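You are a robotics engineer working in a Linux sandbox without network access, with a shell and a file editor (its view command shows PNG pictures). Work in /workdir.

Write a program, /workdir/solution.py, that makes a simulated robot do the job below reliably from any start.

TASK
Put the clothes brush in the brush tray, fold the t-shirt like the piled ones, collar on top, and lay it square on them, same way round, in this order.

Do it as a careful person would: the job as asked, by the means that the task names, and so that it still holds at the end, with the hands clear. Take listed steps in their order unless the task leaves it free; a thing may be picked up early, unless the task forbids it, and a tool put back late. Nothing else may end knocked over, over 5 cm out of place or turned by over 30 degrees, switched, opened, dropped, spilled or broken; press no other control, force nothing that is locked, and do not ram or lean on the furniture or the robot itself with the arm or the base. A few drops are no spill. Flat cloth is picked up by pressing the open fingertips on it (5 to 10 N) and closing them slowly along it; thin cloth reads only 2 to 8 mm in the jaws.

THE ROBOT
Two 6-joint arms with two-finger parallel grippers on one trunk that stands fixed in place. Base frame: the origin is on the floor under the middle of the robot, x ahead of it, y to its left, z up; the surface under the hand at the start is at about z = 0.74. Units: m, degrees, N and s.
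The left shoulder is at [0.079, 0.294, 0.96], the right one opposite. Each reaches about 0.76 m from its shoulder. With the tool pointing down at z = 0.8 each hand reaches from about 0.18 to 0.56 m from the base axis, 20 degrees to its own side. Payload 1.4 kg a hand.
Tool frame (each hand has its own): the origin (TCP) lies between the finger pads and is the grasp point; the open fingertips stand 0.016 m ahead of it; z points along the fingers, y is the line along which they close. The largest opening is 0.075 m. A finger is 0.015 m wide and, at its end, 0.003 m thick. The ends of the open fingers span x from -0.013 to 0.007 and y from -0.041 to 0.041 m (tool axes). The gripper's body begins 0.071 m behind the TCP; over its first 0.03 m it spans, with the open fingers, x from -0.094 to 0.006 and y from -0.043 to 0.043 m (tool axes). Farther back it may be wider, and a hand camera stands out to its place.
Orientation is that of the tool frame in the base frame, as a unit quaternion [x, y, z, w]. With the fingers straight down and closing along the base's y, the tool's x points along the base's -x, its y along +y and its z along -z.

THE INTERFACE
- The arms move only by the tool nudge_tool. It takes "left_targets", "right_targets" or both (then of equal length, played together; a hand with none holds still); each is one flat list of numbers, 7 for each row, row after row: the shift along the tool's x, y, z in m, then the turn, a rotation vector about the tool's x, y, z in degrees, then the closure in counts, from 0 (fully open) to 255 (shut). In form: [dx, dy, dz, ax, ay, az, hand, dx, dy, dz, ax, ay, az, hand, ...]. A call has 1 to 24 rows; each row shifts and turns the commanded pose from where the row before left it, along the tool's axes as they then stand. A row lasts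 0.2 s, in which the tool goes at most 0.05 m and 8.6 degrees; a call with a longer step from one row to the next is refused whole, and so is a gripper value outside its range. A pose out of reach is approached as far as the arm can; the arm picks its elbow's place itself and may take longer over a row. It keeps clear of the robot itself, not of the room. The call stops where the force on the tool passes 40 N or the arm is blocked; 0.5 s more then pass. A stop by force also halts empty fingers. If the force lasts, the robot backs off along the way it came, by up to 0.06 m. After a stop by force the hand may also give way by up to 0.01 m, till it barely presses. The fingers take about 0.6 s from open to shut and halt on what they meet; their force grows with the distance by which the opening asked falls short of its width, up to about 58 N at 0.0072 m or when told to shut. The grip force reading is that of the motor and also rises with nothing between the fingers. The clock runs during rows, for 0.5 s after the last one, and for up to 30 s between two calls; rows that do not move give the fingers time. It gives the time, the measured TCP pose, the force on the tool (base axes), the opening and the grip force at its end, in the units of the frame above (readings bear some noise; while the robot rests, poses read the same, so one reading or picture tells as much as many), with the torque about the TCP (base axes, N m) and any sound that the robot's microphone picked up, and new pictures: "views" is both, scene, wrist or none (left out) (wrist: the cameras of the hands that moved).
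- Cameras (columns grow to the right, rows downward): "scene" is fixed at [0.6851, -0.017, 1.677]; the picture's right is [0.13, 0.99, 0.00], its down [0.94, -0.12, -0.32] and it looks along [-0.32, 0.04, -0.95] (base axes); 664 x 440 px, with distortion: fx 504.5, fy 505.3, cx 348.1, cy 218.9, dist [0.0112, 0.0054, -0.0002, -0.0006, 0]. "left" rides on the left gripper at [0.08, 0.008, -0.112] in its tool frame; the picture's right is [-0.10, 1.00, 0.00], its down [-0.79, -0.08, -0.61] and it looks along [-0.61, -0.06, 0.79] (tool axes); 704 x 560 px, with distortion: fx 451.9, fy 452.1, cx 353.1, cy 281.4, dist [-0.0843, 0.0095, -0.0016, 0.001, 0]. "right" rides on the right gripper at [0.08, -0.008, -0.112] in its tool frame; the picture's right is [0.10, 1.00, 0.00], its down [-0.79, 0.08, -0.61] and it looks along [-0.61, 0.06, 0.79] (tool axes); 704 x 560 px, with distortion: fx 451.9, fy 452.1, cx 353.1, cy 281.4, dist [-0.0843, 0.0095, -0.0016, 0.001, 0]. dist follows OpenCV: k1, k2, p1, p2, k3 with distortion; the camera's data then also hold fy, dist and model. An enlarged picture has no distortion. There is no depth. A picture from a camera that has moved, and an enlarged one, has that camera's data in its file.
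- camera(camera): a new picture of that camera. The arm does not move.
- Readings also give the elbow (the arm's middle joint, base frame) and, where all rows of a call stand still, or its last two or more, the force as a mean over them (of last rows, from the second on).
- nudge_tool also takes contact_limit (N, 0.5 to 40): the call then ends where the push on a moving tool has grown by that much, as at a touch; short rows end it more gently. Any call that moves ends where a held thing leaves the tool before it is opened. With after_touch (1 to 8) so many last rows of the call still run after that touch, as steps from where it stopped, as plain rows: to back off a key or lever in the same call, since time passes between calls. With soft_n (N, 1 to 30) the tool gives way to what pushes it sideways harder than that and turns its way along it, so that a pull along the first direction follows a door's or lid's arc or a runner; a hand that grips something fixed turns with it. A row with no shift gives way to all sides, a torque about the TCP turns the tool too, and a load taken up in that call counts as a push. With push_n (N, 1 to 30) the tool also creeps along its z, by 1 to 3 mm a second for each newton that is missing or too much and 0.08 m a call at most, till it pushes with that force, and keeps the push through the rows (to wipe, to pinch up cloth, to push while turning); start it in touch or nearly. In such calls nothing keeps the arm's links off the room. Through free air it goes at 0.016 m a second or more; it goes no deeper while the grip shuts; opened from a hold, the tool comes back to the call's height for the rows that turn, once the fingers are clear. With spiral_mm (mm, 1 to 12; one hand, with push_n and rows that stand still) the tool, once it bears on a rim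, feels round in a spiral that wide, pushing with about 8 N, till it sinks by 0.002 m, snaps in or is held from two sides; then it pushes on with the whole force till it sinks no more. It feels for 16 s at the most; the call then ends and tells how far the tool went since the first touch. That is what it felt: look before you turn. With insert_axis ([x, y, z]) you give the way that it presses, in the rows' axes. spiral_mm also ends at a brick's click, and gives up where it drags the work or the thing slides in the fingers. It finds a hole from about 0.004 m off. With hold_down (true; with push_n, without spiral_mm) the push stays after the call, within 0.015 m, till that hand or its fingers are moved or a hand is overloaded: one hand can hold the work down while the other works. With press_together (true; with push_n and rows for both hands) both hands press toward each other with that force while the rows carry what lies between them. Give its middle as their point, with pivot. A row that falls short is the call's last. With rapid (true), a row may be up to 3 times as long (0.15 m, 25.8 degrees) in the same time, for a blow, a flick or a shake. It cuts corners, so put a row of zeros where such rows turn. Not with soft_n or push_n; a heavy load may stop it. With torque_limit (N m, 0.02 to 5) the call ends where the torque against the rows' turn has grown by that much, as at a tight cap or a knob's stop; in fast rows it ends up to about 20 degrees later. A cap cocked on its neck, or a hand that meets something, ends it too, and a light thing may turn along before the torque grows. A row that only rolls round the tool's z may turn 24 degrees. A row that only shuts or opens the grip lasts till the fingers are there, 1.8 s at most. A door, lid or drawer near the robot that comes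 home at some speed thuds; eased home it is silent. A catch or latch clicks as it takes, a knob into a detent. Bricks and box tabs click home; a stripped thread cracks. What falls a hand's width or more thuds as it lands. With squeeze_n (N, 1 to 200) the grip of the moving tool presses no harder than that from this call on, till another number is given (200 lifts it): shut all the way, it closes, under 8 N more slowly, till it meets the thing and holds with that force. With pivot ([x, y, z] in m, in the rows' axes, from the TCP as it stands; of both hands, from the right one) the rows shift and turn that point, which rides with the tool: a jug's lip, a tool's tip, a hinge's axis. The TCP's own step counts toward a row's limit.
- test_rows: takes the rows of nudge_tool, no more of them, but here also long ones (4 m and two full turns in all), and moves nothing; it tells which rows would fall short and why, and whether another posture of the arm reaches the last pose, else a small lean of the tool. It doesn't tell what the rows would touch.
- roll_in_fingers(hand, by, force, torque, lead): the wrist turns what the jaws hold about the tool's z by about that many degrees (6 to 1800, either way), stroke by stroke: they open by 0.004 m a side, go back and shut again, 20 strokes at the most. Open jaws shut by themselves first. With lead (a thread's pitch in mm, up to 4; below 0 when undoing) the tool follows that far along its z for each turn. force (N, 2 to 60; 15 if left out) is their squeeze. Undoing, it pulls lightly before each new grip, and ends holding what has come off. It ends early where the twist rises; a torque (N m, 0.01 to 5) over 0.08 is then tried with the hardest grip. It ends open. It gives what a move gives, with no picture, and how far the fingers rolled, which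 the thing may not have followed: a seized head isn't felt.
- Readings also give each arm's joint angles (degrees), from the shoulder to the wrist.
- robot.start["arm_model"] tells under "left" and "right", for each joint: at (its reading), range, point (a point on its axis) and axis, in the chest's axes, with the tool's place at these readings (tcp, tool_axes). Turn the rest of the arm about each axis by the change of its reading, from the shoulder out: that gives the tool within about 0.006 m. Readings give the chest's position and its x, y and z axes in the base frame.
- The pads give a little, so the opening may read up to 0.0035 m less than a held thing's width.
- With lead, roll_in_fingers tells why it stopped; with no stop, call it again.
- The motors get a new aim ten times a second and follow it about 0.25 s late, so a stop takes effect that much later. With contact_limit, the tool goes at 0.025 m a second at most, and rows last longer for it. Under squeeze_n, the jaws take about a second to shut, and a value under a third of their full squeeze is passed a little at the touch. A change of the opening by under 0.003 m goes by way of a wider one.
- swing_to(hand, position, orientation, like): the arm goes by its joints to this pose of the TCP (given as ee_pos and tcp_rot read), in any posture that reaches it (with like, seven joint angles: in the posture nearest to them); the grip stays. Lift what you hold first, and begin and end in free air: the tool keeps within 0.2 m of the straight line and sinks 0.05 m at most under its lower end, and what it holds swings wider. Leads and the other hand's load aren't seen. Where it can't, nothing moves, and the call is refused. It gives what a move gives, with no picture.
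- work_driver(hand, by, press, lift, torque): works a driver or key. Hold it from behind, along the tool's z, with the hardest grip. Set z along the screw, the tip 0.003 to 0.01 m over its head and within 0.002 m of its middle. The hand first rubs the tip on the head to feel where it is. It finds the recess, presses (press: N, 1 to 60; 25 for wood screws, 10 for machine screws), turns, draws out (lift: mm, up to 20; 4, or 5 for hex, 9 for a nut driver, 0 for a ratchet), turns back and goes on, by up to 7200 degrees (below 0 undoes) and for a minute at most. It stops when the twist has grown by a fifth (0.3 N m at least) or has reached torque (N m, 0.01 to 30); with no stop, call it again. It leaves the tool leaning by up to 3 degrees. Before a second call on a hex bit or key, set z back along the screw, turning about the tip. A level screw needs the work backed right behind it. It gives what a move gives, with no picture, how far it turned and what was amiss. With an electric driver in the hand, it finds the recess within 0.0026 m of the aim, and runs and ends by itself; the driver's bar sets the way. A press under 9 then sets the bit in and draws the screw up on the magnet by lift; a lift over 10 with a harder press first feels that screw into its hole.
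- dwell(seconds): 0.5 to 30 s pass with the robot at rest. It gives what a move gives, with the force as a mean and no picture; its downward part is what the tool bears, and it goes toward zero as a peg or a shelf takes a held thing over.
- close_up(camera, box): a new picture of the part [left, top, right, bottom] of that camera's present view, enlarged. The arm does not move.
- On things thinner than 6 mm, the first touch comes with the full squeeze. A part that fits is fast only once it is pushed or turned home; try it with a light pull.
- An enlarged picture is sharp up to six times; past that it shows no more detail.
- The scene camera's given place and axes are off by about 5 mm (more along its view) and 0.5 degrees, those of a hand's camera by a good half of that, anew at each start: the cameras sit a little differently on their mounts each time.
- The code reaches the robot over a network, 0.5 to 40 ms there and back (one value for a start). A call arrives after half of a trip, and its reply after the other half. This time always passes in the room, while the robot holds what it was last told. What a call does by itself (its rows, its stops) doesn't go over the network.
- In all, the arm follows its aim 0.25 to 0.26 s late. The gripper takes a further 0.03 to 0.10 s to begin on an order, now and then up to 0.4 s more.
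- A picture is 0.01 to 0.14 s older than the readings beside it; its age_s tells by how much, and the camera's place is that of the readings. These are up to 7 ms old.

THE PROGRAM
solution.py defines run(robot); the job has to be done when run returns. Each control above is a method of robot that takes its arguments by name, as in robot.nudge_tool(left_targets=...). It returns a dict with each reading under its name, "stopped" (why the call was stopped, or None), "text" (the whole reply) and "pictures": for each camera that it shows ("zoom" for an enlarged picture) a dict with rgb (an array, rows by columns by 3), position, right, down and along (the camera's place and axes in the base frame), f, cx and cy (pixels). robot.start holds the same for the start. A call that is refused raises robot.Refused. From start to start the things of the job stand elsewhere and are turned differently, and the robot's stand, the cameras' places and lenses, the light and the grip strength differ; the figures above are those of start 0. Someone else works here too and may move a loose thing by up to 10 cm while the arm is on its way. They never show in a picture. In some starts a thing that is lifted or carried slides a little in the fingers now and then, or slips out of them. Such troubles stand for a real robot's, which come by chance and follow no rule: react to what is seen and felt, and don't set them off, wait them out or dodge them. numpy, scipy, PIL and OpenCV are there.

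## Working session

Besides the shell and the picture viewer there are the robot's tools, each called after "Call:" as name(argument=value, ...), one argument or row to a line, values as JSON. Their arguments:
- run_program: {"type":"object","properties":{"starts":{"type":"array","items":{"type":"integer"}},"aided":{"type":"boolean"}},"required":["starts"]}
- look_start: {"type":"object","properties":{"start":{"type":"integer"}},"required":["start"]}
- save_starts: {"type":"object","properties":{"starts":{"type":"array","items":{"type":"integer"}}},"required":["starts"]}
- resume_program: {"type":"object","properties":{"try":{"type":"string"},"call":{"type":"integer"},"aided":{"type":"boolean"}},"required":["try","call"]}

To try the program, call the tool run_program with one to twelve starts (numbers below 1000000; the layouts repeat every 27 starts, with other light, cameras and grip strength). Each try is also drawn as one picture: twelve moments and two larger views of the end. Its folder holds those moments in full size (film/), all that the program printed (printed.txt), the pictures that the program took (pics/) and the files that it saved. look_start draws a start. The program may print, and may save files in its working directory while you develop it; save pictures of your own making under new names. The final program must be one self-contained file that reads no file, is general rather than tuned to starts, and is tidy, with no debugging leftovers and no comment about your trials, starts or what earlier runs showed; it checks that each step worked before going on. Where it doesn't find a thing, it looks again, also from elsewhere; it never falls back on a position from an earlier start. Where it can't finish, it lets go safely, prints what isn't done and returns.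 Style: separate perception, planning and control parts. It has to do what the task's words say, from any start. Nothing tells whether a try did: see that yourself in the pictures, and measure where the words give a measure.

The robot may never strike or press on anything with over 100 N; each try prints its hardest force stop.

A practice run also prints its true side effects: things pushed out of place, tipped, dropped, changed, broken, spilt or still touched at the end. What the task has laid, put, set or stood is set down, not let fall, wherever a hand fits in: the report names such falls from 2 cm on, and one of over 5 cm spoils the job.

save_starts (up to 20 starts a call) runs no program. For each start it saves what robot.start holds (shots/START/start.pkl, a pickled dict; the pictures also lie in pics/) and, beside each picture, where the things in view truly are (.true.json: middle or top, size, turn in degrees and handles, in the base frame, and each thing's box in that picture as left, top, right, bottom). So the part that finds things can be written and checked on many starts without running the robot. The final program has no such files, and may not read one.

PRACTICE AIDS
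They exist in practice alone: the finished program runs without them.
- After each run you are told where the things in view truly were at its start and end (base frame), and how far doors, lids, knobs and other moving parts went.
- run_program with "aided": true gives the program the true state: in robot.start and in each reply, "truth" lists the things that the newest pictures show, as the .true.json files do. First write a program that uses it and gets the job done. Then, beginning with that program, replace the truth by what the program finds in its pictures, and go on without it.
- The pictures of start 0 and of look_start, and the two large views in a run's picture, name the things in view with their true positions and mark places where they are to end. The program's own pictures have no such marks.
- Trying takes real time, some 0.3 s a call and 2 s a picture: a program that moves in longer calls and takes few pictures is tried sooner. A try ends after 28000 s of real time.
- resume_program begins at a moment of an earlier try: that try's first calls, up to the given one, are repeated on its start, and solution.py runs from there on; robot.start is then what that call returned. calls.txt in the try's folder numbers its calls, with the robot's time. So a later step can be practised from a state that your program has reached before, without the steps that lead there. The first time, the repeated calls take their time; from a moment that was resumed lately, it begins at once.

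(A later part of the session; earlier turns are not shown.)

```bash
cd /workdir; ls; ls dev runs; cat dev/kin.py dev/lib.py
```

```text
dev
pics
runs
shots
solution.py
start0
dev:
__pycache__
kin.py
last.sh
lib.py
mont.py
r1.py
t.py
truth.py
view.py

runs:
003_start14
004_start0
005_start0
006_start0
007_start0
008_start0
009_start0
010_start0
011_start0
012_start0
013_start0
014_start0
015_start0
016_start0
017_start0
018_start0
019_start0
020_start0
021_start0
import numpy as np, pickle
from scipy.spatial.transform import Rotation as Rot
class Arm:
    def __init__(s, m, chest):
        keep=[i for i,a in enumerate(m['axis']) if np.linalg.norm(a)>0.5]
        s.keep=keep
        s.at=np.radians(np.array(m['at'])[keep]); s.rng=np.radians(np.array(m['range'])[keep])
        s.pt=np.array(m['point'])[keep]+chest; ax=np.array(m['axis'])[keep]; s.ax=ax/np.linalg.norm(ax,axis=1)[:,None]
        s.tcp=np.array(m['tcp'])+chest; s.R=Rot.from_matrix(np.array(m['tool_axes']).T).as_matrix()
    def fk(s,q):
        R=np.eye(3); t=np.zeros(3); P=[];A=[]
        for i in range(6):
            p=R@s.pt[i]+t; a=R@s.ax[i]; P.append(p);A.append(a)
            d=q[i]-s.at[i]; K=np.array([[0,-a[2],a[1]],[a[2],0,-a[0]],[-a[1],a[0],0]])
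            Q=np.eye(3)+np.sin(d)*K+(1-np.cos(d))*K@K
            R=Q@R; t=Q@(t-p)+p
        return R@s.tcp+t, R@s.R, np.array(P), np.array(A)
    def ik(s,p,R,q=None,it=60):
        q=s.at.copy() if q is None else q.copy()
        for _ in range(it):
            pp,RR,P,A=s.fk(q)
            e=np.r_[p-pp,0.3*Rot.from_matrix(R@RR.T).as_rotvec()]
            if np.linalg.norm(e)<2e-4: break
            J=np.r_[np.cross(A,pp-P).T,0.3*A.T]
            dq=J.T@np.linalg.solve(J@J.T+1e-4*np.eye(6),e)
            dq*=min(1,0.4/np.abs(dq).max())
            q=np.clip(q+dq,s.rng[:,0],s.rng[:,1])
        return q,np.linalg.norm(e)
DOWN=np.diag([-1.,1,-1])
def tool(yaw,lean=0,side=0):
    # yaw about z; lean: fingers point towards heading
    return Rot.from_euler('ZYX',[yaw,-lean,side],degrees=True).as_matrix()@DOWN
def load(s=0):
    st=pickle.load(open(f'/workdir/shots/{s}/start.pkl','rb'))
    return {h:Arm(st['arm_model'][h],np.array(st['chest position'])) for h in ('left','right')}
if __name__=='__main__':
    A=load()
    a=A['left']
    for z in (0.755,0.85,1.0,1.1):
      print('z',z,' min radial lean for left arm')
      ys=np.arange(-0.4,0.61,0.1)
      print('     ',' '.join('%5.1f'%y for y in ys))
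      for x in np.arange(0.2,0.81,0.05):
        row=[]
        for y in ys:
            yaw=np.degrees(np.arctan2(y-0.3,x-0.06)); r='    -'
            for lean in range(0,91,5):
                q,e=a.ik(np.array([x,y,z]),tool(yaw,lean),it=30)
                if e<1e-3: r='%5d'%lean;break
            row.append(r)
        print('%.2f '%x,' '.join(row))
import numpy as np, time, pickle
from scipy.spatial.transform import Rotation as Rot
from kin import Arm, tool, DOWN, load
np.set_printoptions(precision=3,suppress=True,linewidth=160)
V=lambda *a: np.array(a,float)
UP=V(0,0,1)
def counts(gap): return float(np.clip(255*(1-gap/0.075),0,255))
def rot(axis,deg): return Rot.from_rotvec(np.radians(deg)*np.asarray(axis,float)/np.linalg.norm(axis)).as_matrix()
class H: pass
class Rig:
    def __init__(s,robot,grips=(0,0)):
        s.robot=robot; s.h={n:H() for n in ('left','right')}; s.arm=load(0); s.t0=time.time(); s.n=0
        s.read(robot.start)
        for (n,h),g in zip(s.h.items(),grips): h.aim=h.pos.copy(); h.aimR=h.R.copy(); h.grip=g
    def read(s,r):
        s.last=r
        if 'truth' in r: s.truth=r['truth']
        if 'left_ee_pos' not in r: return r
        for n,h in s.h.items():
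            h.pos=V(*r[n+'_ee_pos']); h.R=Rot.from_quat(r[n+'_tcp_rot']).as_matrix(); h.gap=r[n+'_finger_gap']; h.F=V(*r[n+'_contact_force']); h.q=np.radians(np.delete(r[n+'_joint angles'],2))
        return r
    def log(s,tag,names=('left','right')):
        print(f"[{s.n}] {tag} t={s.last.get('clock')} real={time.time()-s.t0:.0f} stop={s.last['stopped']}")
        for n in names:
            h=s.h[n]; print('     ',n,h.pos,'err',(h.pos-h.aim)*1000//1,'ang %.1f'%np.degrees(Rot.from_matrix(h.R@h.aimR.T).magnitude()),'F',h.F,'gap',h.gap,'gf',s.last.get(n+'_grasp_force'),flush=True)
    def shirt(s):
        for t in s.truth:
            if t['name']=='purple t-shirt': print('   SHIRT',{k:v for k,v in t.items() if k not in('name','box')}); return t
    def cam(s,name):
        s.n+=1; r=s.robot.camera(camera=name); s.truth=r.get('truth'); return r['pictures'][name]
    def zoom(s,name,box):
        s.n+=1; r=s.robot.close_up(camera=name,box=box); return r['pictures']['zoom']
    def move(s,tag='move',step=0.04,turn=8,hold=0,**kw):
        paths={n:kw.pop(n) for n in ('left','right') if n in kw}
        N=max(len(p) for p in paths.values())
        cur={n:(s.h[n].aim,s.h[n].aimR,s.h[n].grip) for n in paths}
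        poses={n:[] for n in paths}
        for i in range(N):
            nxt={}
            for n,p in paths.items():
                w=tuple(p[min(i,len(p)-1)])+(None,None)
                nxt[n]=tuple(c if x is None else x for c,x in zip(cur[n],w))
            k=1
            for n in paths:
                k=max(k,int(np.ceil(np.linalg.norm(nxt[n][0]-cur[n][0])/step-1e-6)),int(np.ceil(np.degrees(Rot.from_matrix(cur[n][1].T@nxt[n][1]).magnitude())/turn-1e-6)))
            for n in paths:
                rv=Rot.from_matrix(cur[n][1].T@nxt[n][1]).as_rotvec()
                for j in range(1,k+1):
                    f=j/k
                    poses[n].append((cur[n][0]+f*(nxt[n][0]-cur[n][0]),cur[n][1]@Rot.from_rotvec(f*rv).as_matrix(),cur[n][2]+f*(nxt[n][2]-cur[n][2])))
            cur=nxt
        for n in paths: poses[n]+= [poses[n][-1]]*hold
        M=len(next(iter(poses.values())))
        views=kw.pop('views',None)
        for a in range(0,M,24):
            args=dict(kw)
            if views and a+24>=M: args['views']=views
            for n in paths:
                h=s.h[n]; rows=[]
                for p,R,g in poses[n][a:a+24]:
                    rows+=list(h.aimR.T@(p-h.aim))+list(np.degrees(Rot.from_matrix(h.aimR.T@R).as_rotvec()))+[round(g)]
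                    h.aim,h.aimR,h.grip=p,R,g
                args[n+'_targets']=[float(x) for x in rows]
            s.n+=1; r=s.read(s.robot.nudge_tool(**args))
            s.log(tag,paths)
            extra=[l for l in r['text'].split('\n') if not l.startswith(('left_','right_','chest','clock','left joints','right joints'))]
            if extra: print('      TEXT',extra)
            if r['stopped'] or 'push_n' in kw:
                for n in paths: s.sync(n)
            if r['stopped']: break
        return r
    def sync(s,n):
        h=s.h[n]; h.aim=h.pos.copy(); h.aimR=h.R.copy()
def tipposes(tip,R): return tip-0.016*R[:,2]
def pinch(g,spec,gap=0.04,push=6,views=None,nclose=6,drift=None):
    op=counts(gap)
    g.move('above',**{n:[(tipposes(t,R)+[0,0,0.06],R,op),(tipposes(t,R)+[0,0,0.006],)] for n,(t,R) in spec.items()},views=views)
    g.move('push',**{n:[(None,)]*6 for n in spec},push_n=push,views=views)
    g.move('close',**{n:[(None if drift is None else g.h[n].aim+drift[n]*k/nclose,None,op+(255-op)*k/nclose) for k in range(1,nclose+1)]+[(None,)] for n in spec},push_n=push,views=views)
def arc(p0,p1,h,n=8,R0=None,R1=None):
    out=[]
    for k in range(1,n+1):
        a=np.pi*k/n; f=(1-np.cos(a))/2
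        R=None if R0 is None else R0@Rot.from_rotvec(k/n*Rot.from_matrix(R0.T@R1).as_rotvec()).as_matrix()
        out.append((p0+(p1-p0)*f+UP*h*np.sin(a),R))
    return out
def shirtframe(t):
    oc=np.array(t['own_corners']); o=(oc[0]+oc[1])/2; u=np.array(t['neck'])-o; u[2]=0; u/=np.linalg.norm(u); v=np.cross(UP,u)
    o[2]=0.742
    return o,u,v
def pinch2(g,spec,gap=0.04,depth=0.008,views=None,nclose=5,drift=None,high=0.05):
    op=counts(gap)
    g.move('above',**{n:[(tipposes(t,R)+[0,0,high],R,op),(tipposes(t,R)+[0,0,0.012],)] for n,(t,R) in spec.items()},views=views)
    g.move('down',**{n:[(g.h[n].aim+(tipposes(t,R)-g.h[n].pos)*[1,1,0]-[0,0,0.012+depth],)] for n,(t,R) in spec.items()},step=0.01)
    g.move('close',**{n:[(None if drift is None else g.h[n].aim+drift[n]*k/nclose,None,op+(255-op)*k/nclose) for k in range(1,nclose+1)]+[(None,)] for n in spec},views=views)
def pinch3(g,spec,gap=0.035,push=5,views=None,nclose=5,high=0.05,axis=True):
    op=counts(gap)
    g.move('above',**{n:[(tipposes(t,R)+[0,0,high],R,op),(tipposes(t,R)+[0,0,0.008],)] for n,(t,R) in spec.items()},views=views)
    n0=list(spec)[0]
    ax=dict(insert_axis=[float(x) for x in g.h[n0].aimR.T@-UP]) if axis else {}
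    aims={n:(g.h[n].aim.copy(),g.h[n].aimR.copy(),g.h[n].pos.copy()) for n in spec}
    g.move('close',**{n:[(None,)]*5+[(None,None,op+(255-op)*k/nclose) for k in range(1,nclose+1)]+[(None,)] for n in spec},push_n=push,views=views,**ax)
    for n in spec: g.h[n].aimR=aims[n][1]
def heading(d): return np.degrees(np.arctan2(d[1],d[0]))
def zoom_at(g,c,half):
    from view import project
    p=g.scene; u,v=project(p,c); s=half*p['f']/np.linalg.norm(np.array(c)-p['position'])
    return g.zoom('scene',[int(max(0,u-s*1.5)),int(max(0,v-s)),int(min(664,u+s*1.5)),int(min(440,v+s))])
def reach(g,n,p,R,margin=0.012):
    a=g.arm[n]; rad=p-a.pt[0]; rad[2]=0; rad/=np.linalg.norm(rad); ax=np.cross(rad,UP)
    q=None
    for lam in range(0,80,2):
        R2=rot(ax,lam)@R
        q,e=a.ik(p+margin*rad,R2,it=30)
        if e<1e-3: return R2
    print('UNREACHABLE',n,p); return R
def sidetool(head,phi,roll): return tool(head,phi)@rot([0,0,1],roll)
def lowtip(R,gap):
    s=-np.sign(R[2,1]); return 0.016*R[:,2]+s*(gap/2+0.003)*R[:,1]
def scoop(g,spec,gap=0.05,depth=0.04,sink=0.006,views=None,back=0.02):
    # spec: name -> (edge point, R)
    op=counts(gap); d={}
    for n,(e,R) in spec.items():
        v=R[:,1]*np.sign(R[2,1]); v[2]=0; d[n]=v/np.linalg.norm(v)
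    P={n:V(e[0],e[1],0.74)-back*d[n]-lowtip(R,gap) for n,(e,R) in spec.items()}
    g.move('above',**{n:[(P[n]+[0,0,0.07],R,op),(P[n]+[0,0,0.015],)] for n,(e,R) in spec.items()},squeeze_n=200)
    g.move('down',**{n:[(g.h[n].aim+(P[n]-g.h[n].pos)*[0.5,0.5,1]-[0,0,sink],)] for n in spec},step=0.01,views=views)
    g.move('slide',**{n:[(g.h[n].aim+(back+depth)*d[n],)] for n in spec},step=0.012,views=views)
    g.move('close',**{n:[(g.h[n].aim+(lowtip(R,gap)-lowtip(R,gap*(1-k/4)))*0.85,None,op+(255-op)*k/4) for k in range(1,5)] for n,(e,R) in spec.items()},hold=1,views=views)
def ok(a,p,R,q=None):
    q,e=a.ik(p,R,q,it=40)
    m=np.degrees(np.minimum(q-a.rng[:,0],a.rng[:,1]-q))
    return e<1e-3 and (m>[5,5,20,6,5,3]).all()
def reach(g,n,p,R):
    a=g.arm[n]; rad=p-a.pt[0]; rad[2]=0; rad/=np.linalg.norm(rad); ax=np.cross(rad,UP)
    for lam in range(0,80,3):
        R2=rot(ax,lam)@R
        if ok(a,p,R2): return R2
    print('UNREACHABLE',n,p); return R
def edge(g,spec,gap=0.035,out=0.005,push=6,views=None,drift=0.7,nclose=4,high=0.06,top=0.012,wait=3):
    # spec: name -> (edge point (z=support), inward dir, R)
    op=counts(gap); P={}
    for n,(e,d,R) in spec.items():
        s=-np.sign(R[:,1]@d)
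        P[n]=e-out*d-(0.016*R[:,2]+s*gap/2*R[:,1])
    g.move('above',**{n:[(P[n]+[0,0,high],R,op),(P[n]+[0,0,top+0.012],)] for n,(e,d,R) in spec.items()},squeeze_n=200)
    g.move('down',**{n:[(g.h[n].aim+(P[n]-g.h[n].pos)*[0.8,0.8,1]+[0,0,0.002],)] for n in spec},step=0.012,views=views)
    aims={n:g.h[n].aimR.copy() for n in spec}
    g.move('close',**{n:[(None,)]*wait+[(g.h[n].aim+d*drift*gap/2*k/nclose,None,op+(255-op)*k/nclose) for k in range(1,nclose+1)]+[(None,)] for n,(e,d,R) in spec.items()},push_n=push,views=views)
    for n in spec: g.h[n].aimR=aims[n]
def package(t):
    c=np.array(t['corners']); c[:,2]=0.74; n=np.array(t['neck']); d=np.linalg.norm(c[:,:2]-n[:2],axis=1); i=np.argsort(-d)[:2]
    a,b=c[i]; 
    if a[1]<b[1]: a,b=b,a
    e=(a-b)/np.linalg.norm(a-b); inw=np.cross(UP,e)
    if inw@(n-a)<0: inw=-inw
    return a,b,e,inw
```

```bash
cd /workdir; for r in 008 009 013 018 019 020; do echo "=========== $r"; cat runs/${r}_start0/solution.py; done
```

```text
=========== 008
import sys; sys.path.insert(0,'/workdir/dev')
from lib import *
def run(robot):
    g=Rig(robot,(0,counts(0.062)))
    L,Rr=g.h['left'],g.h['right']
    g.move(right=[(V(0.3,-0.35,0.95),tool(30,0),0)],left=[(V(0.3,0.45,0.95),tool(0,0))]); g.cam('scene')
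    o,u,v=shirtframe(g.shirt())
    for side in (-1,1):
        R0=tool(0,35 if side<0 else 20); R1=tool(0,20)
        tip=o+0.315*u+side*0.222*v
        pinch2(g,dict(left=(tip,R0)),views='wrist',drift=dict(left=-side*v*0.015)); g.shirt()
        p0=L.pos.copy(); p1=tipposes(o+0.315*u+side*(0.19-0.205)*v,R1)+[0,0,0.02]
        A=arc(p0,p1,0.08,6,R0,R1)
        g.move('arc',left=A,step=0.03); g.shirt()
        g.move('open',left=[(None,None,counts(0.025))],hold=1)
        g.move('up',left=[(L.aim+[0,0,0.08],),(V(0.35,0.48,0.95),tool(0,0))]); g.cam('scene'); g.shirt()
=========== 009
import sys; sys.path.insert(0,'/workdir/dev')
from lib import *
def run(robot):
    g=Rig(robot,(0,0))
    L,Rr=g.h['left'],g.h['right']; g.cam('scene')
    o,u,v=shirtframe(g.shirt())
    for side in (-1,1):
        a=heading(u)
        R0=tool(a+side*31,30 if side<0 else 20); R1=tool(a-side*31,25)
        tip=o+0.345*u+side*0.247*v
        pinch3(g,dict(left=(tip,R0)),views='wrist'); g.cam('scene'); t=g.shirt()
        oc=np.array(t['own_corners']); 
        if side<0: o,u,v=shirtframe(t)
        p0=L.aim.copy(); p1=tipposes(o+(0.345+0.02)*u+side*(0.215-0.235)*v,R1)+[0,0,0.02]
        A=arc(p0,p1,0.09,6,R0,R1)
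        g.move('arc',left=A,step=0.03); g.shirt()
        g.move('open',left=[(None,None,counts(0.025))],hold=1)
        g.move('up',left=[(L.aim+[0,0,0.08],),(V(0.35,0.48,0.95),tool(0,0))]); g.cam('scene'); g.shirt()
=========== 013
import sys; sys.path.insert(0,'/workdir/dev')
from lib import *
def run(robot):
    g=Rig(robot,(counts(0.025),0))
    L,Rr=g.h['left'],g.h['right']; g.scene=g.cam('scene'); g.shirt()
    for tip,a0,end,a1,h in ((V(0.282,0.364,0.742),-25,V(0.245,0.285,0.742),10,0.05),(V(0.255,0.128,0.742),0,V(0.25,0.185,0.742),0,0.03)):
        R0=tool(a0,-15); R1=tool(a1,-15)
        g.move(left=[(tip+[0.05,0,0.12],R0)])
        pinch3(g,dict(left=(tip,R0)),views='wrist',gap=0.03,push=6); g.shirt()
        p0=L.aim.copy(); p1=tipposes(end,R1)+[0,0,0.012]
        g.move('arc',left=arc(p0,p1,h,6,R0,R1),step=0.03,views='wrist'); g.shirt()
        g.move('open',left=[(None,None,counts(0.025))],hold=1)
        g.move('up',left=[(L.aim+[0.02,0,0.08],),(V(0.35,0.48,0.95),tool(0,0))]); g.cam('scene'); g.shirt()
        zoom_at(g,V(0.27,0.26,0.75),0.12)
=========== 018
import sys; sys.path.insert(0,'/workdir/dev')
from lib import *
def run(robot):
    g=Rig(robot,(counts(0.025),0))
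    L,Rr=g.h['left'],g.h['right']; g.scene=g.cam('scene'); g.shirt()
    X=V(1,0,0); T=rot([0,1,0],-10)
    tl=V(0.231,0.322,0.74); tr=V(0.224,0.16,0.74); RL=T@tool(-90,20); RR=T@tool(90,25)
    g.move(left=[(tl+[0.07,0.03,0.14],RL,counts(0.035))],right=[(tr+[0.07,-0.06,0.14],RR,counts(0.035))],squeeze_n=200)
    edge(g,dict(left=(tl,X,RL),right=(tr,X,RR)),views='wrist'); g.shirt()
    pl,pr=L.aim.copy(),Rr.aim.copy()
    def go(pts,**kw):
        g.move('fold',left=[(V(x,pl[1]+0.004,z),reach(g,'left',V(x,pl[1],z),tool(-90,20))) for x,z in pts],right=[(V(x,pr[1]-0.004,z),reach(g,'right',V(x,pr[1],z),tool(90,25))) for x,z in pts],step=0.04,**kw)
    go([(0.255,0.86),(0.255,0.96),(0.255,1.04)],views='both'); t=g.shirt()
    xn=t['neck'][0]; xe=xn-0.015
    go([(0.29,0.96),(0.34,0.895),(xe-0.08,0.85),(xe,0.795)],views='both'); g.shirt()
    g.move('open',left=[(None,None,counts(0.025))],right=[(None,None,counts(0.025))],hold=1)
    g.move('up',left=[(L.aim+[0.01,0.02,0.08],),(V(0.35,0.5,0.95),tool(-60,30))],right=[(Rr.aim+[0.0,-0.02,0.08],),(V(0.3,-0.2,0.95),tool(50,20))]); g.cam('scene'); g.shirt()
    zoom_at(g,V(0.42,0.24,0.75),0.16); g.cam('left')
=========== 019
import sys; sys.path.insert(0,'/workdir/dev')
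from lib import *
def run(robot):
    g=Rig(robot,(counts(0.025),counts(0.025)))
    L,Rr=g.h['left'],g.h['right']; g.scene=g.cam('scene'); t=g.shirt()
    c0=V(0.44,0.247,0.775); c1=V(0.345,0.09,0.765)
    g.move(left=[(c0+[0,0,0.12],tool(20),counts(0.06)),(c0+[0,0,0.05],tool(70)),(c0,)],right=[(V(0.3,-0.3,0.95),tool(50,25),0)])
    g.move('press',left=[(None,)]*4,push_n=4,views='wrist'); 
    p=L.aim.copy(); d=(c1-c0)*[1,1,0]
    g.move('turn',left=[(p+d*f,tool(70-180*f)) for f in (1/6,2/6,0.5)],push_n=4,turn=8); g.cam('right'); g.shirt()
    p[2]=L.aim[2]
    g.move('turn',left=[(p+d*f,tool(70-180*f)) for f in (4/6,5/6,1)],push_n=4,turn=8); g.cam('right'); g.shirt()
    g.move('up',left=[(L.aim+[0.0,0.0,0.08],),(V(0.35,0.45,0.95),tool(-60,30))]); g.cam('scene'); g.shirt()
    zoom_at(g,V(0.35,0.09,0.75),0.18); g.cam('right')
=========== 020
import sys; sys.path.insert(0,'/workdir/dev')
from lib import *
def run(robot):
    g=Rig(robot,(counts(0.06),0))
    L,Rr=g.h['left'],g.h['right']
    g.move('turn',left=[(V(0.33,0.085,L.aim[2]-0.002),tool(-131))],push_n=4,turn=8)
    g.move('up',left=[(L.aim+[0.0,0.0,0.08],),(V(0.40,0.33,0.92),tool(-90,20),counts(0.045))]); g.scene=g.cam('scene'); t=g.shirt()
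    a,b,e,d=package(t); h=heading(e); T=rot(e,12); print(a,b,e,d)
    tl=a-0.025*e; tr=b+0.025*e
    RL=reach(g,'left',tl+[0,0,0.02],T@tool(h-180,22)); RR=reach(g,'right',tr+[0,0,0.02],T@tool(h,28))
    g.move(left=[(tl+[0.0,0.03,0.14],RL)],right=[(tr+[-0.02,-0.04,0.14],RR,counts(0.045))],squeeze_n=200)
    edge(g,dict(left=(tl,d,RL),right=(tr,d,RR)),gap=0.045,out=0.012,top=0.025,views='wrist'); g.shirt()
    w=np.linalg.norm((L.pos-Rr.pos)[:2])/2+0.002; m=(L.pos+Rr.pos)/2
    def go(pts,**kw):
        g.move('carry',left=[(V(x,y+w,z),reach(g,'left',V(x,y+w,z),tool(-90,22))) for x,y,z in pts],right=[(V(x,y-w,z),reach(g,'right',V(x,y-w,z),tool(90,28))) for x,y,z in pts],step=0.035,**kw)
    go([(m[0]-0.01,m[1],0.86),(0.40,m[1],0.96),(0.40,m[1]-0.03,1.06)],views='both'); g.shirt()
    go([(0.43,-0.1,1.07),(0.455,-0.216,1.07)],views='both'); g.shirt()
    go([(0.445,-0.216,1.03),(0.39,-0.216,0.975),(0.31,-0.216,0.905),(0.235,-0.216,0.84)],views='both'); g.shirt()
    g.move('open',left=[(None,None,counts(0.03))],right=[(None,None,counts(0.03))],hold=1)
    g.move('up',left=[(L.aim+[0.0,0.02,0.08],),(V(0.33,0.1,0.92),tool(-90,35),0)],right=[(Rr.aim+[0.0,-0.02,0.08],),(V(0.33,-0.5,0.95),tool(60,20))]); g.cam('scene'); g.shirt()
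    zoom_at(g,V(0.34,-0.22,0.8),0.16); g.cam('left')
```

```bash
cd /workdir; cat dev/view.py dev/mont.py dev/last.sh dev/truth.py; ls shots/0 shots/0/pics; cat shots/0/pics/*scene*.true.json | head -c 6000
```

```text
import numpy as np, cv2, json, sys, glob, os
from PIL import Image
def loadpic(f):
    p={k:(np.array(v) if isinstance(v,list) else v) for k,v in json.load(open(f[:-4]+'.json')).items()}
    p['rgb']=np.array(Image.open(f).convert('RGB')); return p
def project(p,P):
    d=np.asarray(P,float)-p['position']; z=d@p['along']; x=d@p['right']/z; y=d@p['down']/z
    k1,k2,p1,p2,k3=p.get('dist',np.zeros(5)); r=x*x+y*y; g=1+r*(k1+r*(k2+r*k3))
    u=x*g+2*p1*x*y+p2*(r+2*x*x); v=y*g+p1*(r+2*y*y)+2*p2*x*y
    bad=(z<0.02)|(r>1.5)
    return np.where(bad,-99,u*p['f']+p['cx']),np.where(bad,-99,v*p.get('fy',p['f'])+p['cy'])
def top(p,z=0.743,x=(0.12,0.82),y=(-0.48,0.62),res=0.002):
    X,Y=np.meshgrid(np.arange(x[1],x[0],-res),np.arange(y[1],y[0],-res),indexing='ij')
    u,v=project(p,np.stack([X,Y,np.full_like(X,z)],-1))
    return cv2.remap(p['rgb'],u.astype('f4'),v.astype('f4'),cv2.INTER_CUBIC)
def grid(im,x=(0.12,0.82),y=(-0.48,0.62),res=0.002):
    o=im.copy()
    for a in np.arange(np.ceil(x[0]*10)/10,x[1],0.1):
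        r=int(round((x[1]-a)/res)); cv2.line(o,(0,r),(im.shape[1],r),(255,255,0),1)
    for a in np.arange(np.ceil(y[0]*10)/10,y[1],0.1):
        c=int(round((y[1]-a)/res)); cv2.line(o,(c,0),(c,im.shape[0]),(255,255,0),1)
    o=cv2.addWeighted(o,0.25,im,0.75,0)
    for a in np.arange(np.ceil(x[0]*10)/10,x[1],0.1): cv2.putText(o,'%.1f'%a,(0,int((x[1]-a)/res)),0,0.35,(255,255,0))
    for a in np.arange(np.ceil(y[0]*10)/10,y[1],0.1): cv2.putText(o,'%.1f'%a,(int((y[1]-a)/res),10),0,0.35,(255,255,0))
    return o
if __name__=='__main__':
    run=sorted(glob.glob(f'/workdir/runs/{sys.argv[1]}*'))[-1]; cols=int(sys.argv[2]); res=float(sys.argv[3])
    fs=[]
    for p in sys.argv[4:]: fs+=sorted(glob.glob(f'{run}/pics/{p}.png'))
    ims=[]
    for f in fs:
        im=grid(top(loadpic(f),res=res),res=res); cv2.putText(im,os.path.basename(f)[:-4],(20,28),0,0.5,(255,255,255)); ims.append(im)
    while len(ims)%cols: ims.append(ims[0]*0)
    M=np.vstack([np.hstack(ims[i:i+cols]) for i in range(0,len(ims),cols)])
    Image.fromarray(M).save('/tmp/m.png'); print(M.shape,len(fs))
import sys,glob,os
from PIL import Image, ImageDraw
# usage: mont.py run cols scale pattern...
run=sorted(glob.glob(f'/workdir/runs/{sys.argv[1]}*'))[-1]; cols=int(sys.argv[2]); sc=float(sys.argv[3])
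fs=[]
for p in sys.argv[4:]: fs+=sorted(glob.glob(f'{run}/pics/{p}.png')) or sorted(glob.glob(f'{run}/{p}.png')) or sorted(glob.glob(f'{run}/{p}.jpg'))
ims=[Image.open(f).convert('RGB') for f in fs]
w=int(max(i.width for i in ims)*sc); h=int(max(i.height for i in ims)*sc)
M=Image.new('RGB',(w*cols,h*((len(ims)+cols-1)//cols)))
for k,(f,i) in enumerate(zip(fs,ims)):
    i=i.resize((int(i.width*sc),int(i.height*sc)),Image.LANCZOS); d=ImageDraw.Draw(i); d.rectangle((0,0,110,12),fill=(0,0,0)); d.text((2,0),os.path.basename(f)[:-4],fill=(255,255,0))
    M.paste(i,((k%cols)*w,(k//cols)*h))
M.save('/tmp/m.png'); print(M.size,len(fs))
#!/bin/bash
# usage: last.sh cols scale pattern...
cd /workdir; r=$(ls runs | tail -1); c=$1; s=$2; shift 2; python3 dev/mont.py $r $c $s "$@"; grep -v SHIRT runs/$r/printed.txt | cut -c1-220 | head -${N:-24}
import json,numpy as np
def things(s):
    T=[]
    for c in ['scene','left','right']:
        for t in json.load(open(f'/workdir/shots/{s}/pics/000_{c}.true.json'))['things']:
            t.pop('box',None)
            if t not in T: T.append(t)
    b=[t for t in T if t['name']=='clothes brush'][0]
    tr=[t for t in T if t['name']=='brush tray'][0]
    sh=[t for t in T if t['name']=='purple t-shirt'][0]
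    p=sorted([t for t in T if t['name'].startswith('folded')],key=lambda t:-t['centre'][2])
    return dict(brush=b,tray=dict(c=tr.get('centre',tr.get('top'))[:2],yaw=tr['yaw']),shirt=sh,pile=p[0])
shots/0:
pics
start.pkl

shots/0/pics:
000_left.json
000_left.png
000_left.true.json
000_right.json
000_right.png
000_right.true.json
000_scene.json
000_scene.png
000_scene.true.json
{"time_s": 0.0, "things": [{"name": "clothes brush", "centre": [0.47, 0.14, 0.761], "size": [0.12, 0.042, 0.035], "yaw": -25.0, "tilt": 0, "foot_top_z": [0.744, 0.779], "box": [401, 226, 440, 291]}, {"name": "brush tray", "top": [0.613, -0.196, 0.744], "size": [0.18, 0.09], "yaw": -108.0}, {"name": "purple t-shirt", "centre": [0.469, 0.24, 0.742], "corners": [[0.596, 0.515, 0.743], [0.209, 0.422, 0.743], [0.209, 0.058, 0.742], [0.596, -0.035, 0.743]], "top_z": 0.747, "own_corners": [[0.209, 0.058, 0.742], [0.209, 0.422, 0.743], [0.596, 0.515, 0.743], [0.596, -0.035, 0.743]], "lies_open": 1.0, "neck": [0.693, 0.24, 0.742], "box": [331, 123, 635, 392]}, {"name": "folded purple t-shirt", "centre": [0.334, -0.216, 0.792], "size": [0.215, 0.244, 0.021], "yaw": -90.0, "tilt": 0, "foot_top_z": [0.781, 0.802], "box": [164, 151, 282, 273]}, {"name": "folded purple t-shirt", "centre": [0.334, -0.214, 0.771], "size": [0.215, 0.244, 0.021], "yaw": -89.0, "tilt": 0, "foot_top_z": [0.759, 0.783], "box": [192, 192, 284, 272]}, {"name": "folded purple t-shirt", "centre": [0.337, -0.222, 0.75], "size": [0.215, 0.244, 0.021], "yaw": -91.0, "tilt": 0, "foot_top_z": [0.738, 0.762], "box": [169, 249, 281, 278]}, {"name": "brush tray", "centre": [0.613, -0.196, 0.752], "size": [0.19, 0.1, 0.025], "yaw": -108.0, "tilt": 0, "foot_top_z": [0.74, 0.765], "box": [184, 324, 303, 403]}]}
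```

View /workdir/start0/pics/000_scene.png

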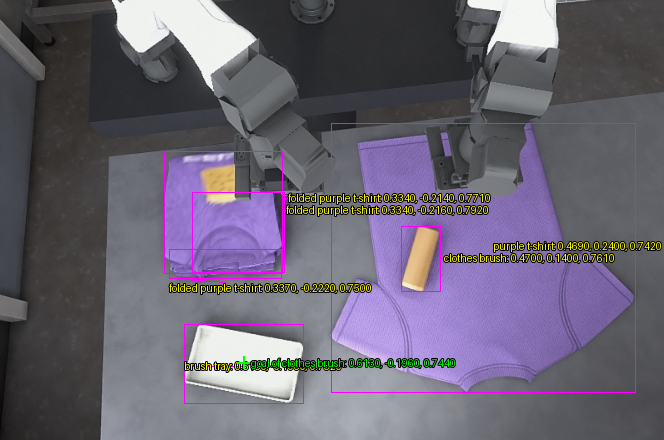

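```bash
cd /workdir; ls runs/020_start0 runs/020_start0/pics runs/007_start0; cat runs/007_start0/solution.py; cat runs/020_start0/printed.txt | cut -c1-260
```

```text
runs/007_start0:
calls.txt
film
film.png
pics
printed.txt
solution.py

runs/020_start0:
calls.txt
film
film.png
pics
printed.txt
solution.py

runs/020_start0/pics:
086_scene.json
086_scene.png
089_left.json
089_left.png
089_right.json
089_right.png
090_left.json
090_left.png
090_right.json
090_right.png
092_left.json
092_left.png
092_right.json
092_right.png
092_scene.json
092_scene.png
093_left.json
093_left.png
093_right.json
093_right.png
093_scene.json
093_scene.png
094_left.json
094_left.png
094_right.json
094_right.png
094_scene.json
094_scene.png
098_scene.json
098_scene.png
099_zoom.json
099_zoom.png
100_left.json
100_left.png
import sys; sys.path.insert(0,'/workdir/dev')
from lib import *
def run(robot):
    g=Rig(robot,(0,counts(0.062)))
    L,Rr=g.h['left'],g.h['right']
    g.move(right=[(V(0.38,-0.22,0.9),tool(50,25),0)])
    RL=tool(-30,35)
    tip=V(0.572,-0.022,0.742)
    pinch(g,dict(left=(tip,RL)),views='wrist'); g.cam('right'); g.shirt()
    p0=L.aim.copy(); p1=p0+[0,2*(0.125+0.022),0.012]
    A=arc(p0,p1,0.10,8,RL,tool(0,25))
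    for i in range(0,8,2):
        g.move('arc',left=A[i:i+2],step=0.03,views='both'); g.cam('right'); g.shirt()
    g.move('open',left=[(None,None,counts(0.025))],hold=2)
    g.move('up',left=[(L.aim+[0,0,0.08],),(V(0.35,0.42,0.95),tool(0,0))],views='both'); g.cam('right'); g.shirt()
[1] turn t=107.0 real=20 stop=None
      left [0.337 0.083 0.767] err [ 6. -3.  2.] ang 1.9 F [ 2.2 -1.6  7.1] gap 0.0598 gf 0.0
[2] up t=109.8 real=33 stop=None
      left [0.408 0.326 0.9  ] err [  8.  -4. -21.] ang 4.0 F [-3.8  0.1 -0.6] gap 0.0446 gf 0.0
   SHIRT {'centre': [0.339, 0.074, 0.752], 'corners': [[0.445, 0.171, 0.748], [0.229, 0.181, 0.76], [0.225, -0.026, 0.746], [0.439, -0.028, 0.759]], 'top_z': 0.779, 'own_corners': [[0.232, 0.116, 0.752], [0.227, 0.011, 0.761], [0.308, 0.122, 0.759], [0.318, 0.
[0.445 0.171 0.74 ] [ 0.439 -0.028  0.74 ] [0.03 1.   0.  ] [-1.    0.03  0.  ]
[4] move t=112.0 real=38 stop=None
      left [0.447 0.171 0.864] err [  2.  -6. -16.] ang 4.1 F [-5.9  1.6 -1. ] gap 0.0446 gf 0.0
      right [ 0.423 -0.038  0.884] err [3. 4. 4.] ang 1.6 F [-3.7 -0.6 -0.3] gap 0.045 gf 0.0
[5] above t=113.1 real=40 stop=None
      left [0.429 0.144 0.786] err [ -9.  -9. -11.] ang 4.8 F [-0.4  0.7  2.2] gap 0.0446 gf 0.1
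      right [ 0.427 -0.009  0.805] err [-6.  0.  9.] ang 0.7 F [-0.1 -0.7  1.3] gap 0.045 gf 0.0
[6] down t=114.4 real=55 stop=None
      left [0.436 0.146 0.761] err [ -9. -13. -11.] ang 4.4 F [-5.5  1.5  5.2] gap 0.0453 gf 0.1
      right [ 0.429 -0.007  0.762] err [-8.  4. 10.] ang 1.1 F [-1.9 -3.5 14.6] gap 0.0446 gf 0.0
[7] close t=117.0 real=92 stop=None
      left [0.421 0.143 0.759] err [ -8. -17. -13.] ang 5.1 F [2.1 0.7 7.7] gap 0.0074 gf 20.2
      right [ 0.416 -0.003  0.763] err [-5.  7. 11.] ang 2.4 F [4.7 0.5 8.7] gap 0.0082 gf 19.5
   SHIRT {'centre': [0.341, 0.073, 0.751], 'corners': [[0.237, 0.187, 0.757], [0.23, -0.03, 0.747], [0.41, -0.025, 0.749], [0.436, 0.164, 0.751]], 'top_z': 0.779, 'own_corners': [[0.236, 0.12, 0.751], [0.232, 0.006, 0.76], [0.31, 0.12, 0.759], [0.323, 0.016, 0
[8] carry t=119.4 real=129 stop=None
      left [0.422 0.125 1.057] err [22.  9. -3.] ang 4.6 F [-3.9  0.3 -2.1] gap 0.0066 gf 17.8
      right [ 0.409 -0.037  1.056] err [ 9. -3. -5.] ang 2.1 F [-1.1  0.5 -1.2] gap 0.0076 gf 15.9
   SHIRT {'centre': [0.415, 0.043, 0.954], 'corners': [[0.387, 0.154, 0.873], [0.357, -0.029, 0.85], [0.407, -0.066, 0.853], [0.439, 0.14, 1.038]], 'top_z': 1.07, 'own_corners': [[0.415, 0.118, 0.84], [0.388, -0.025, 0.836], [0.417, 0.089, 0.911], [0.413, -0.0
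[9] carry t=121.9 real=158 stop=None
      left [ 0.454 -0.13   1.077] err [-2. 11.  6.] ang 5.9 F [-0.7 -1.7  1. ] gap 0.0066 gf 17.4
      right [ 0.458 -0.293  1.062] err [ 2. -3. -9.] ang 2.6 F [-4.2  2.5 -3.5] gap 0.0075 gf 15.7
   SHIRT {'centre': [0.458, -0.21, 0.967], 'corners': [[0.469, -0.114, 1.063], [0.423, -0.12, 0.869], [0.453, -0.312, 1.063], [0.48, -0.309, 0.859]], 'top_z': 1.083, 'own_corners': [[0.436, -0.159, 0.859], [0.454, -0.278, 0.841], [0.432, -0.165, 0.93], [0.468,
[10] carry t=124.9 real=199 stop=None
      left [ 0.23  -0.134  0.855] err [-6.  6. 14.] ang 6.0 F [ 2.5 -6.  -2.2] gap 0.0065 gf 17.6
      right [ 0.234 -0.29   0.834] err [-2.  0. -6.] ang 3.4 F [2.3 1.9 0.5] gap 0.0075 gf 15.2
   SHIRT {'centre': [0.306, -0.21, 0.816], 'corners': [[0.439, -0.138, 0.807], [0.221, -0.104, 0.828], [0.229, -0.311, 0.816], [0.418, -0.325, 0.811]], 'top_z': 0.855, 'own_corners': [[0.398, -0.156, 0.811], [0.41, -0.288, 0.809], [0.354, -0.169, 0.816], [0.33
[11] open t=131.2 real=271 stop=None
      left [ 0.231 -0.137  0.855] err [-5.  4. 15.] ang 6.0 F [ 0.6 -2.6 -0.9] gap 0.0296 gf 0.0
      right [ 0.236 -0.296  0.832] err [ 1. -5. -9.] ang 1.8 F [-1.9  2.2  0.6] gap 0.0306 gf 0.1
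[12] up t=133.7 real=288 stop=None
      left [0.34  0.115 0.923] err [ 9. 15.  2.] ang 2.9 F [-0.7  0.3  0.4] gap 0.0752 gf 0.0
      right [ 0.338 -0.507  0.936] err [  8.  -8. -14.] ang 1.8 F [-2.3  2.1 -0.9] gap 0.0306 gf 0.1
   SHIRT {'centre': [0.304, -0.211, 0.814], 'corners': [[0.204, -0.106, 0.817], [0.196, -0.304, 0.821], [0.42, -0.325, 0.811], [0.439, -0.138, 0.807]], 'top_z': 0.843, 'own_corners': [[0.398, -0.156, 0.811], [0.411, -0.288, 0.809], [0.355, -0.169, 0.816], [0.3
```

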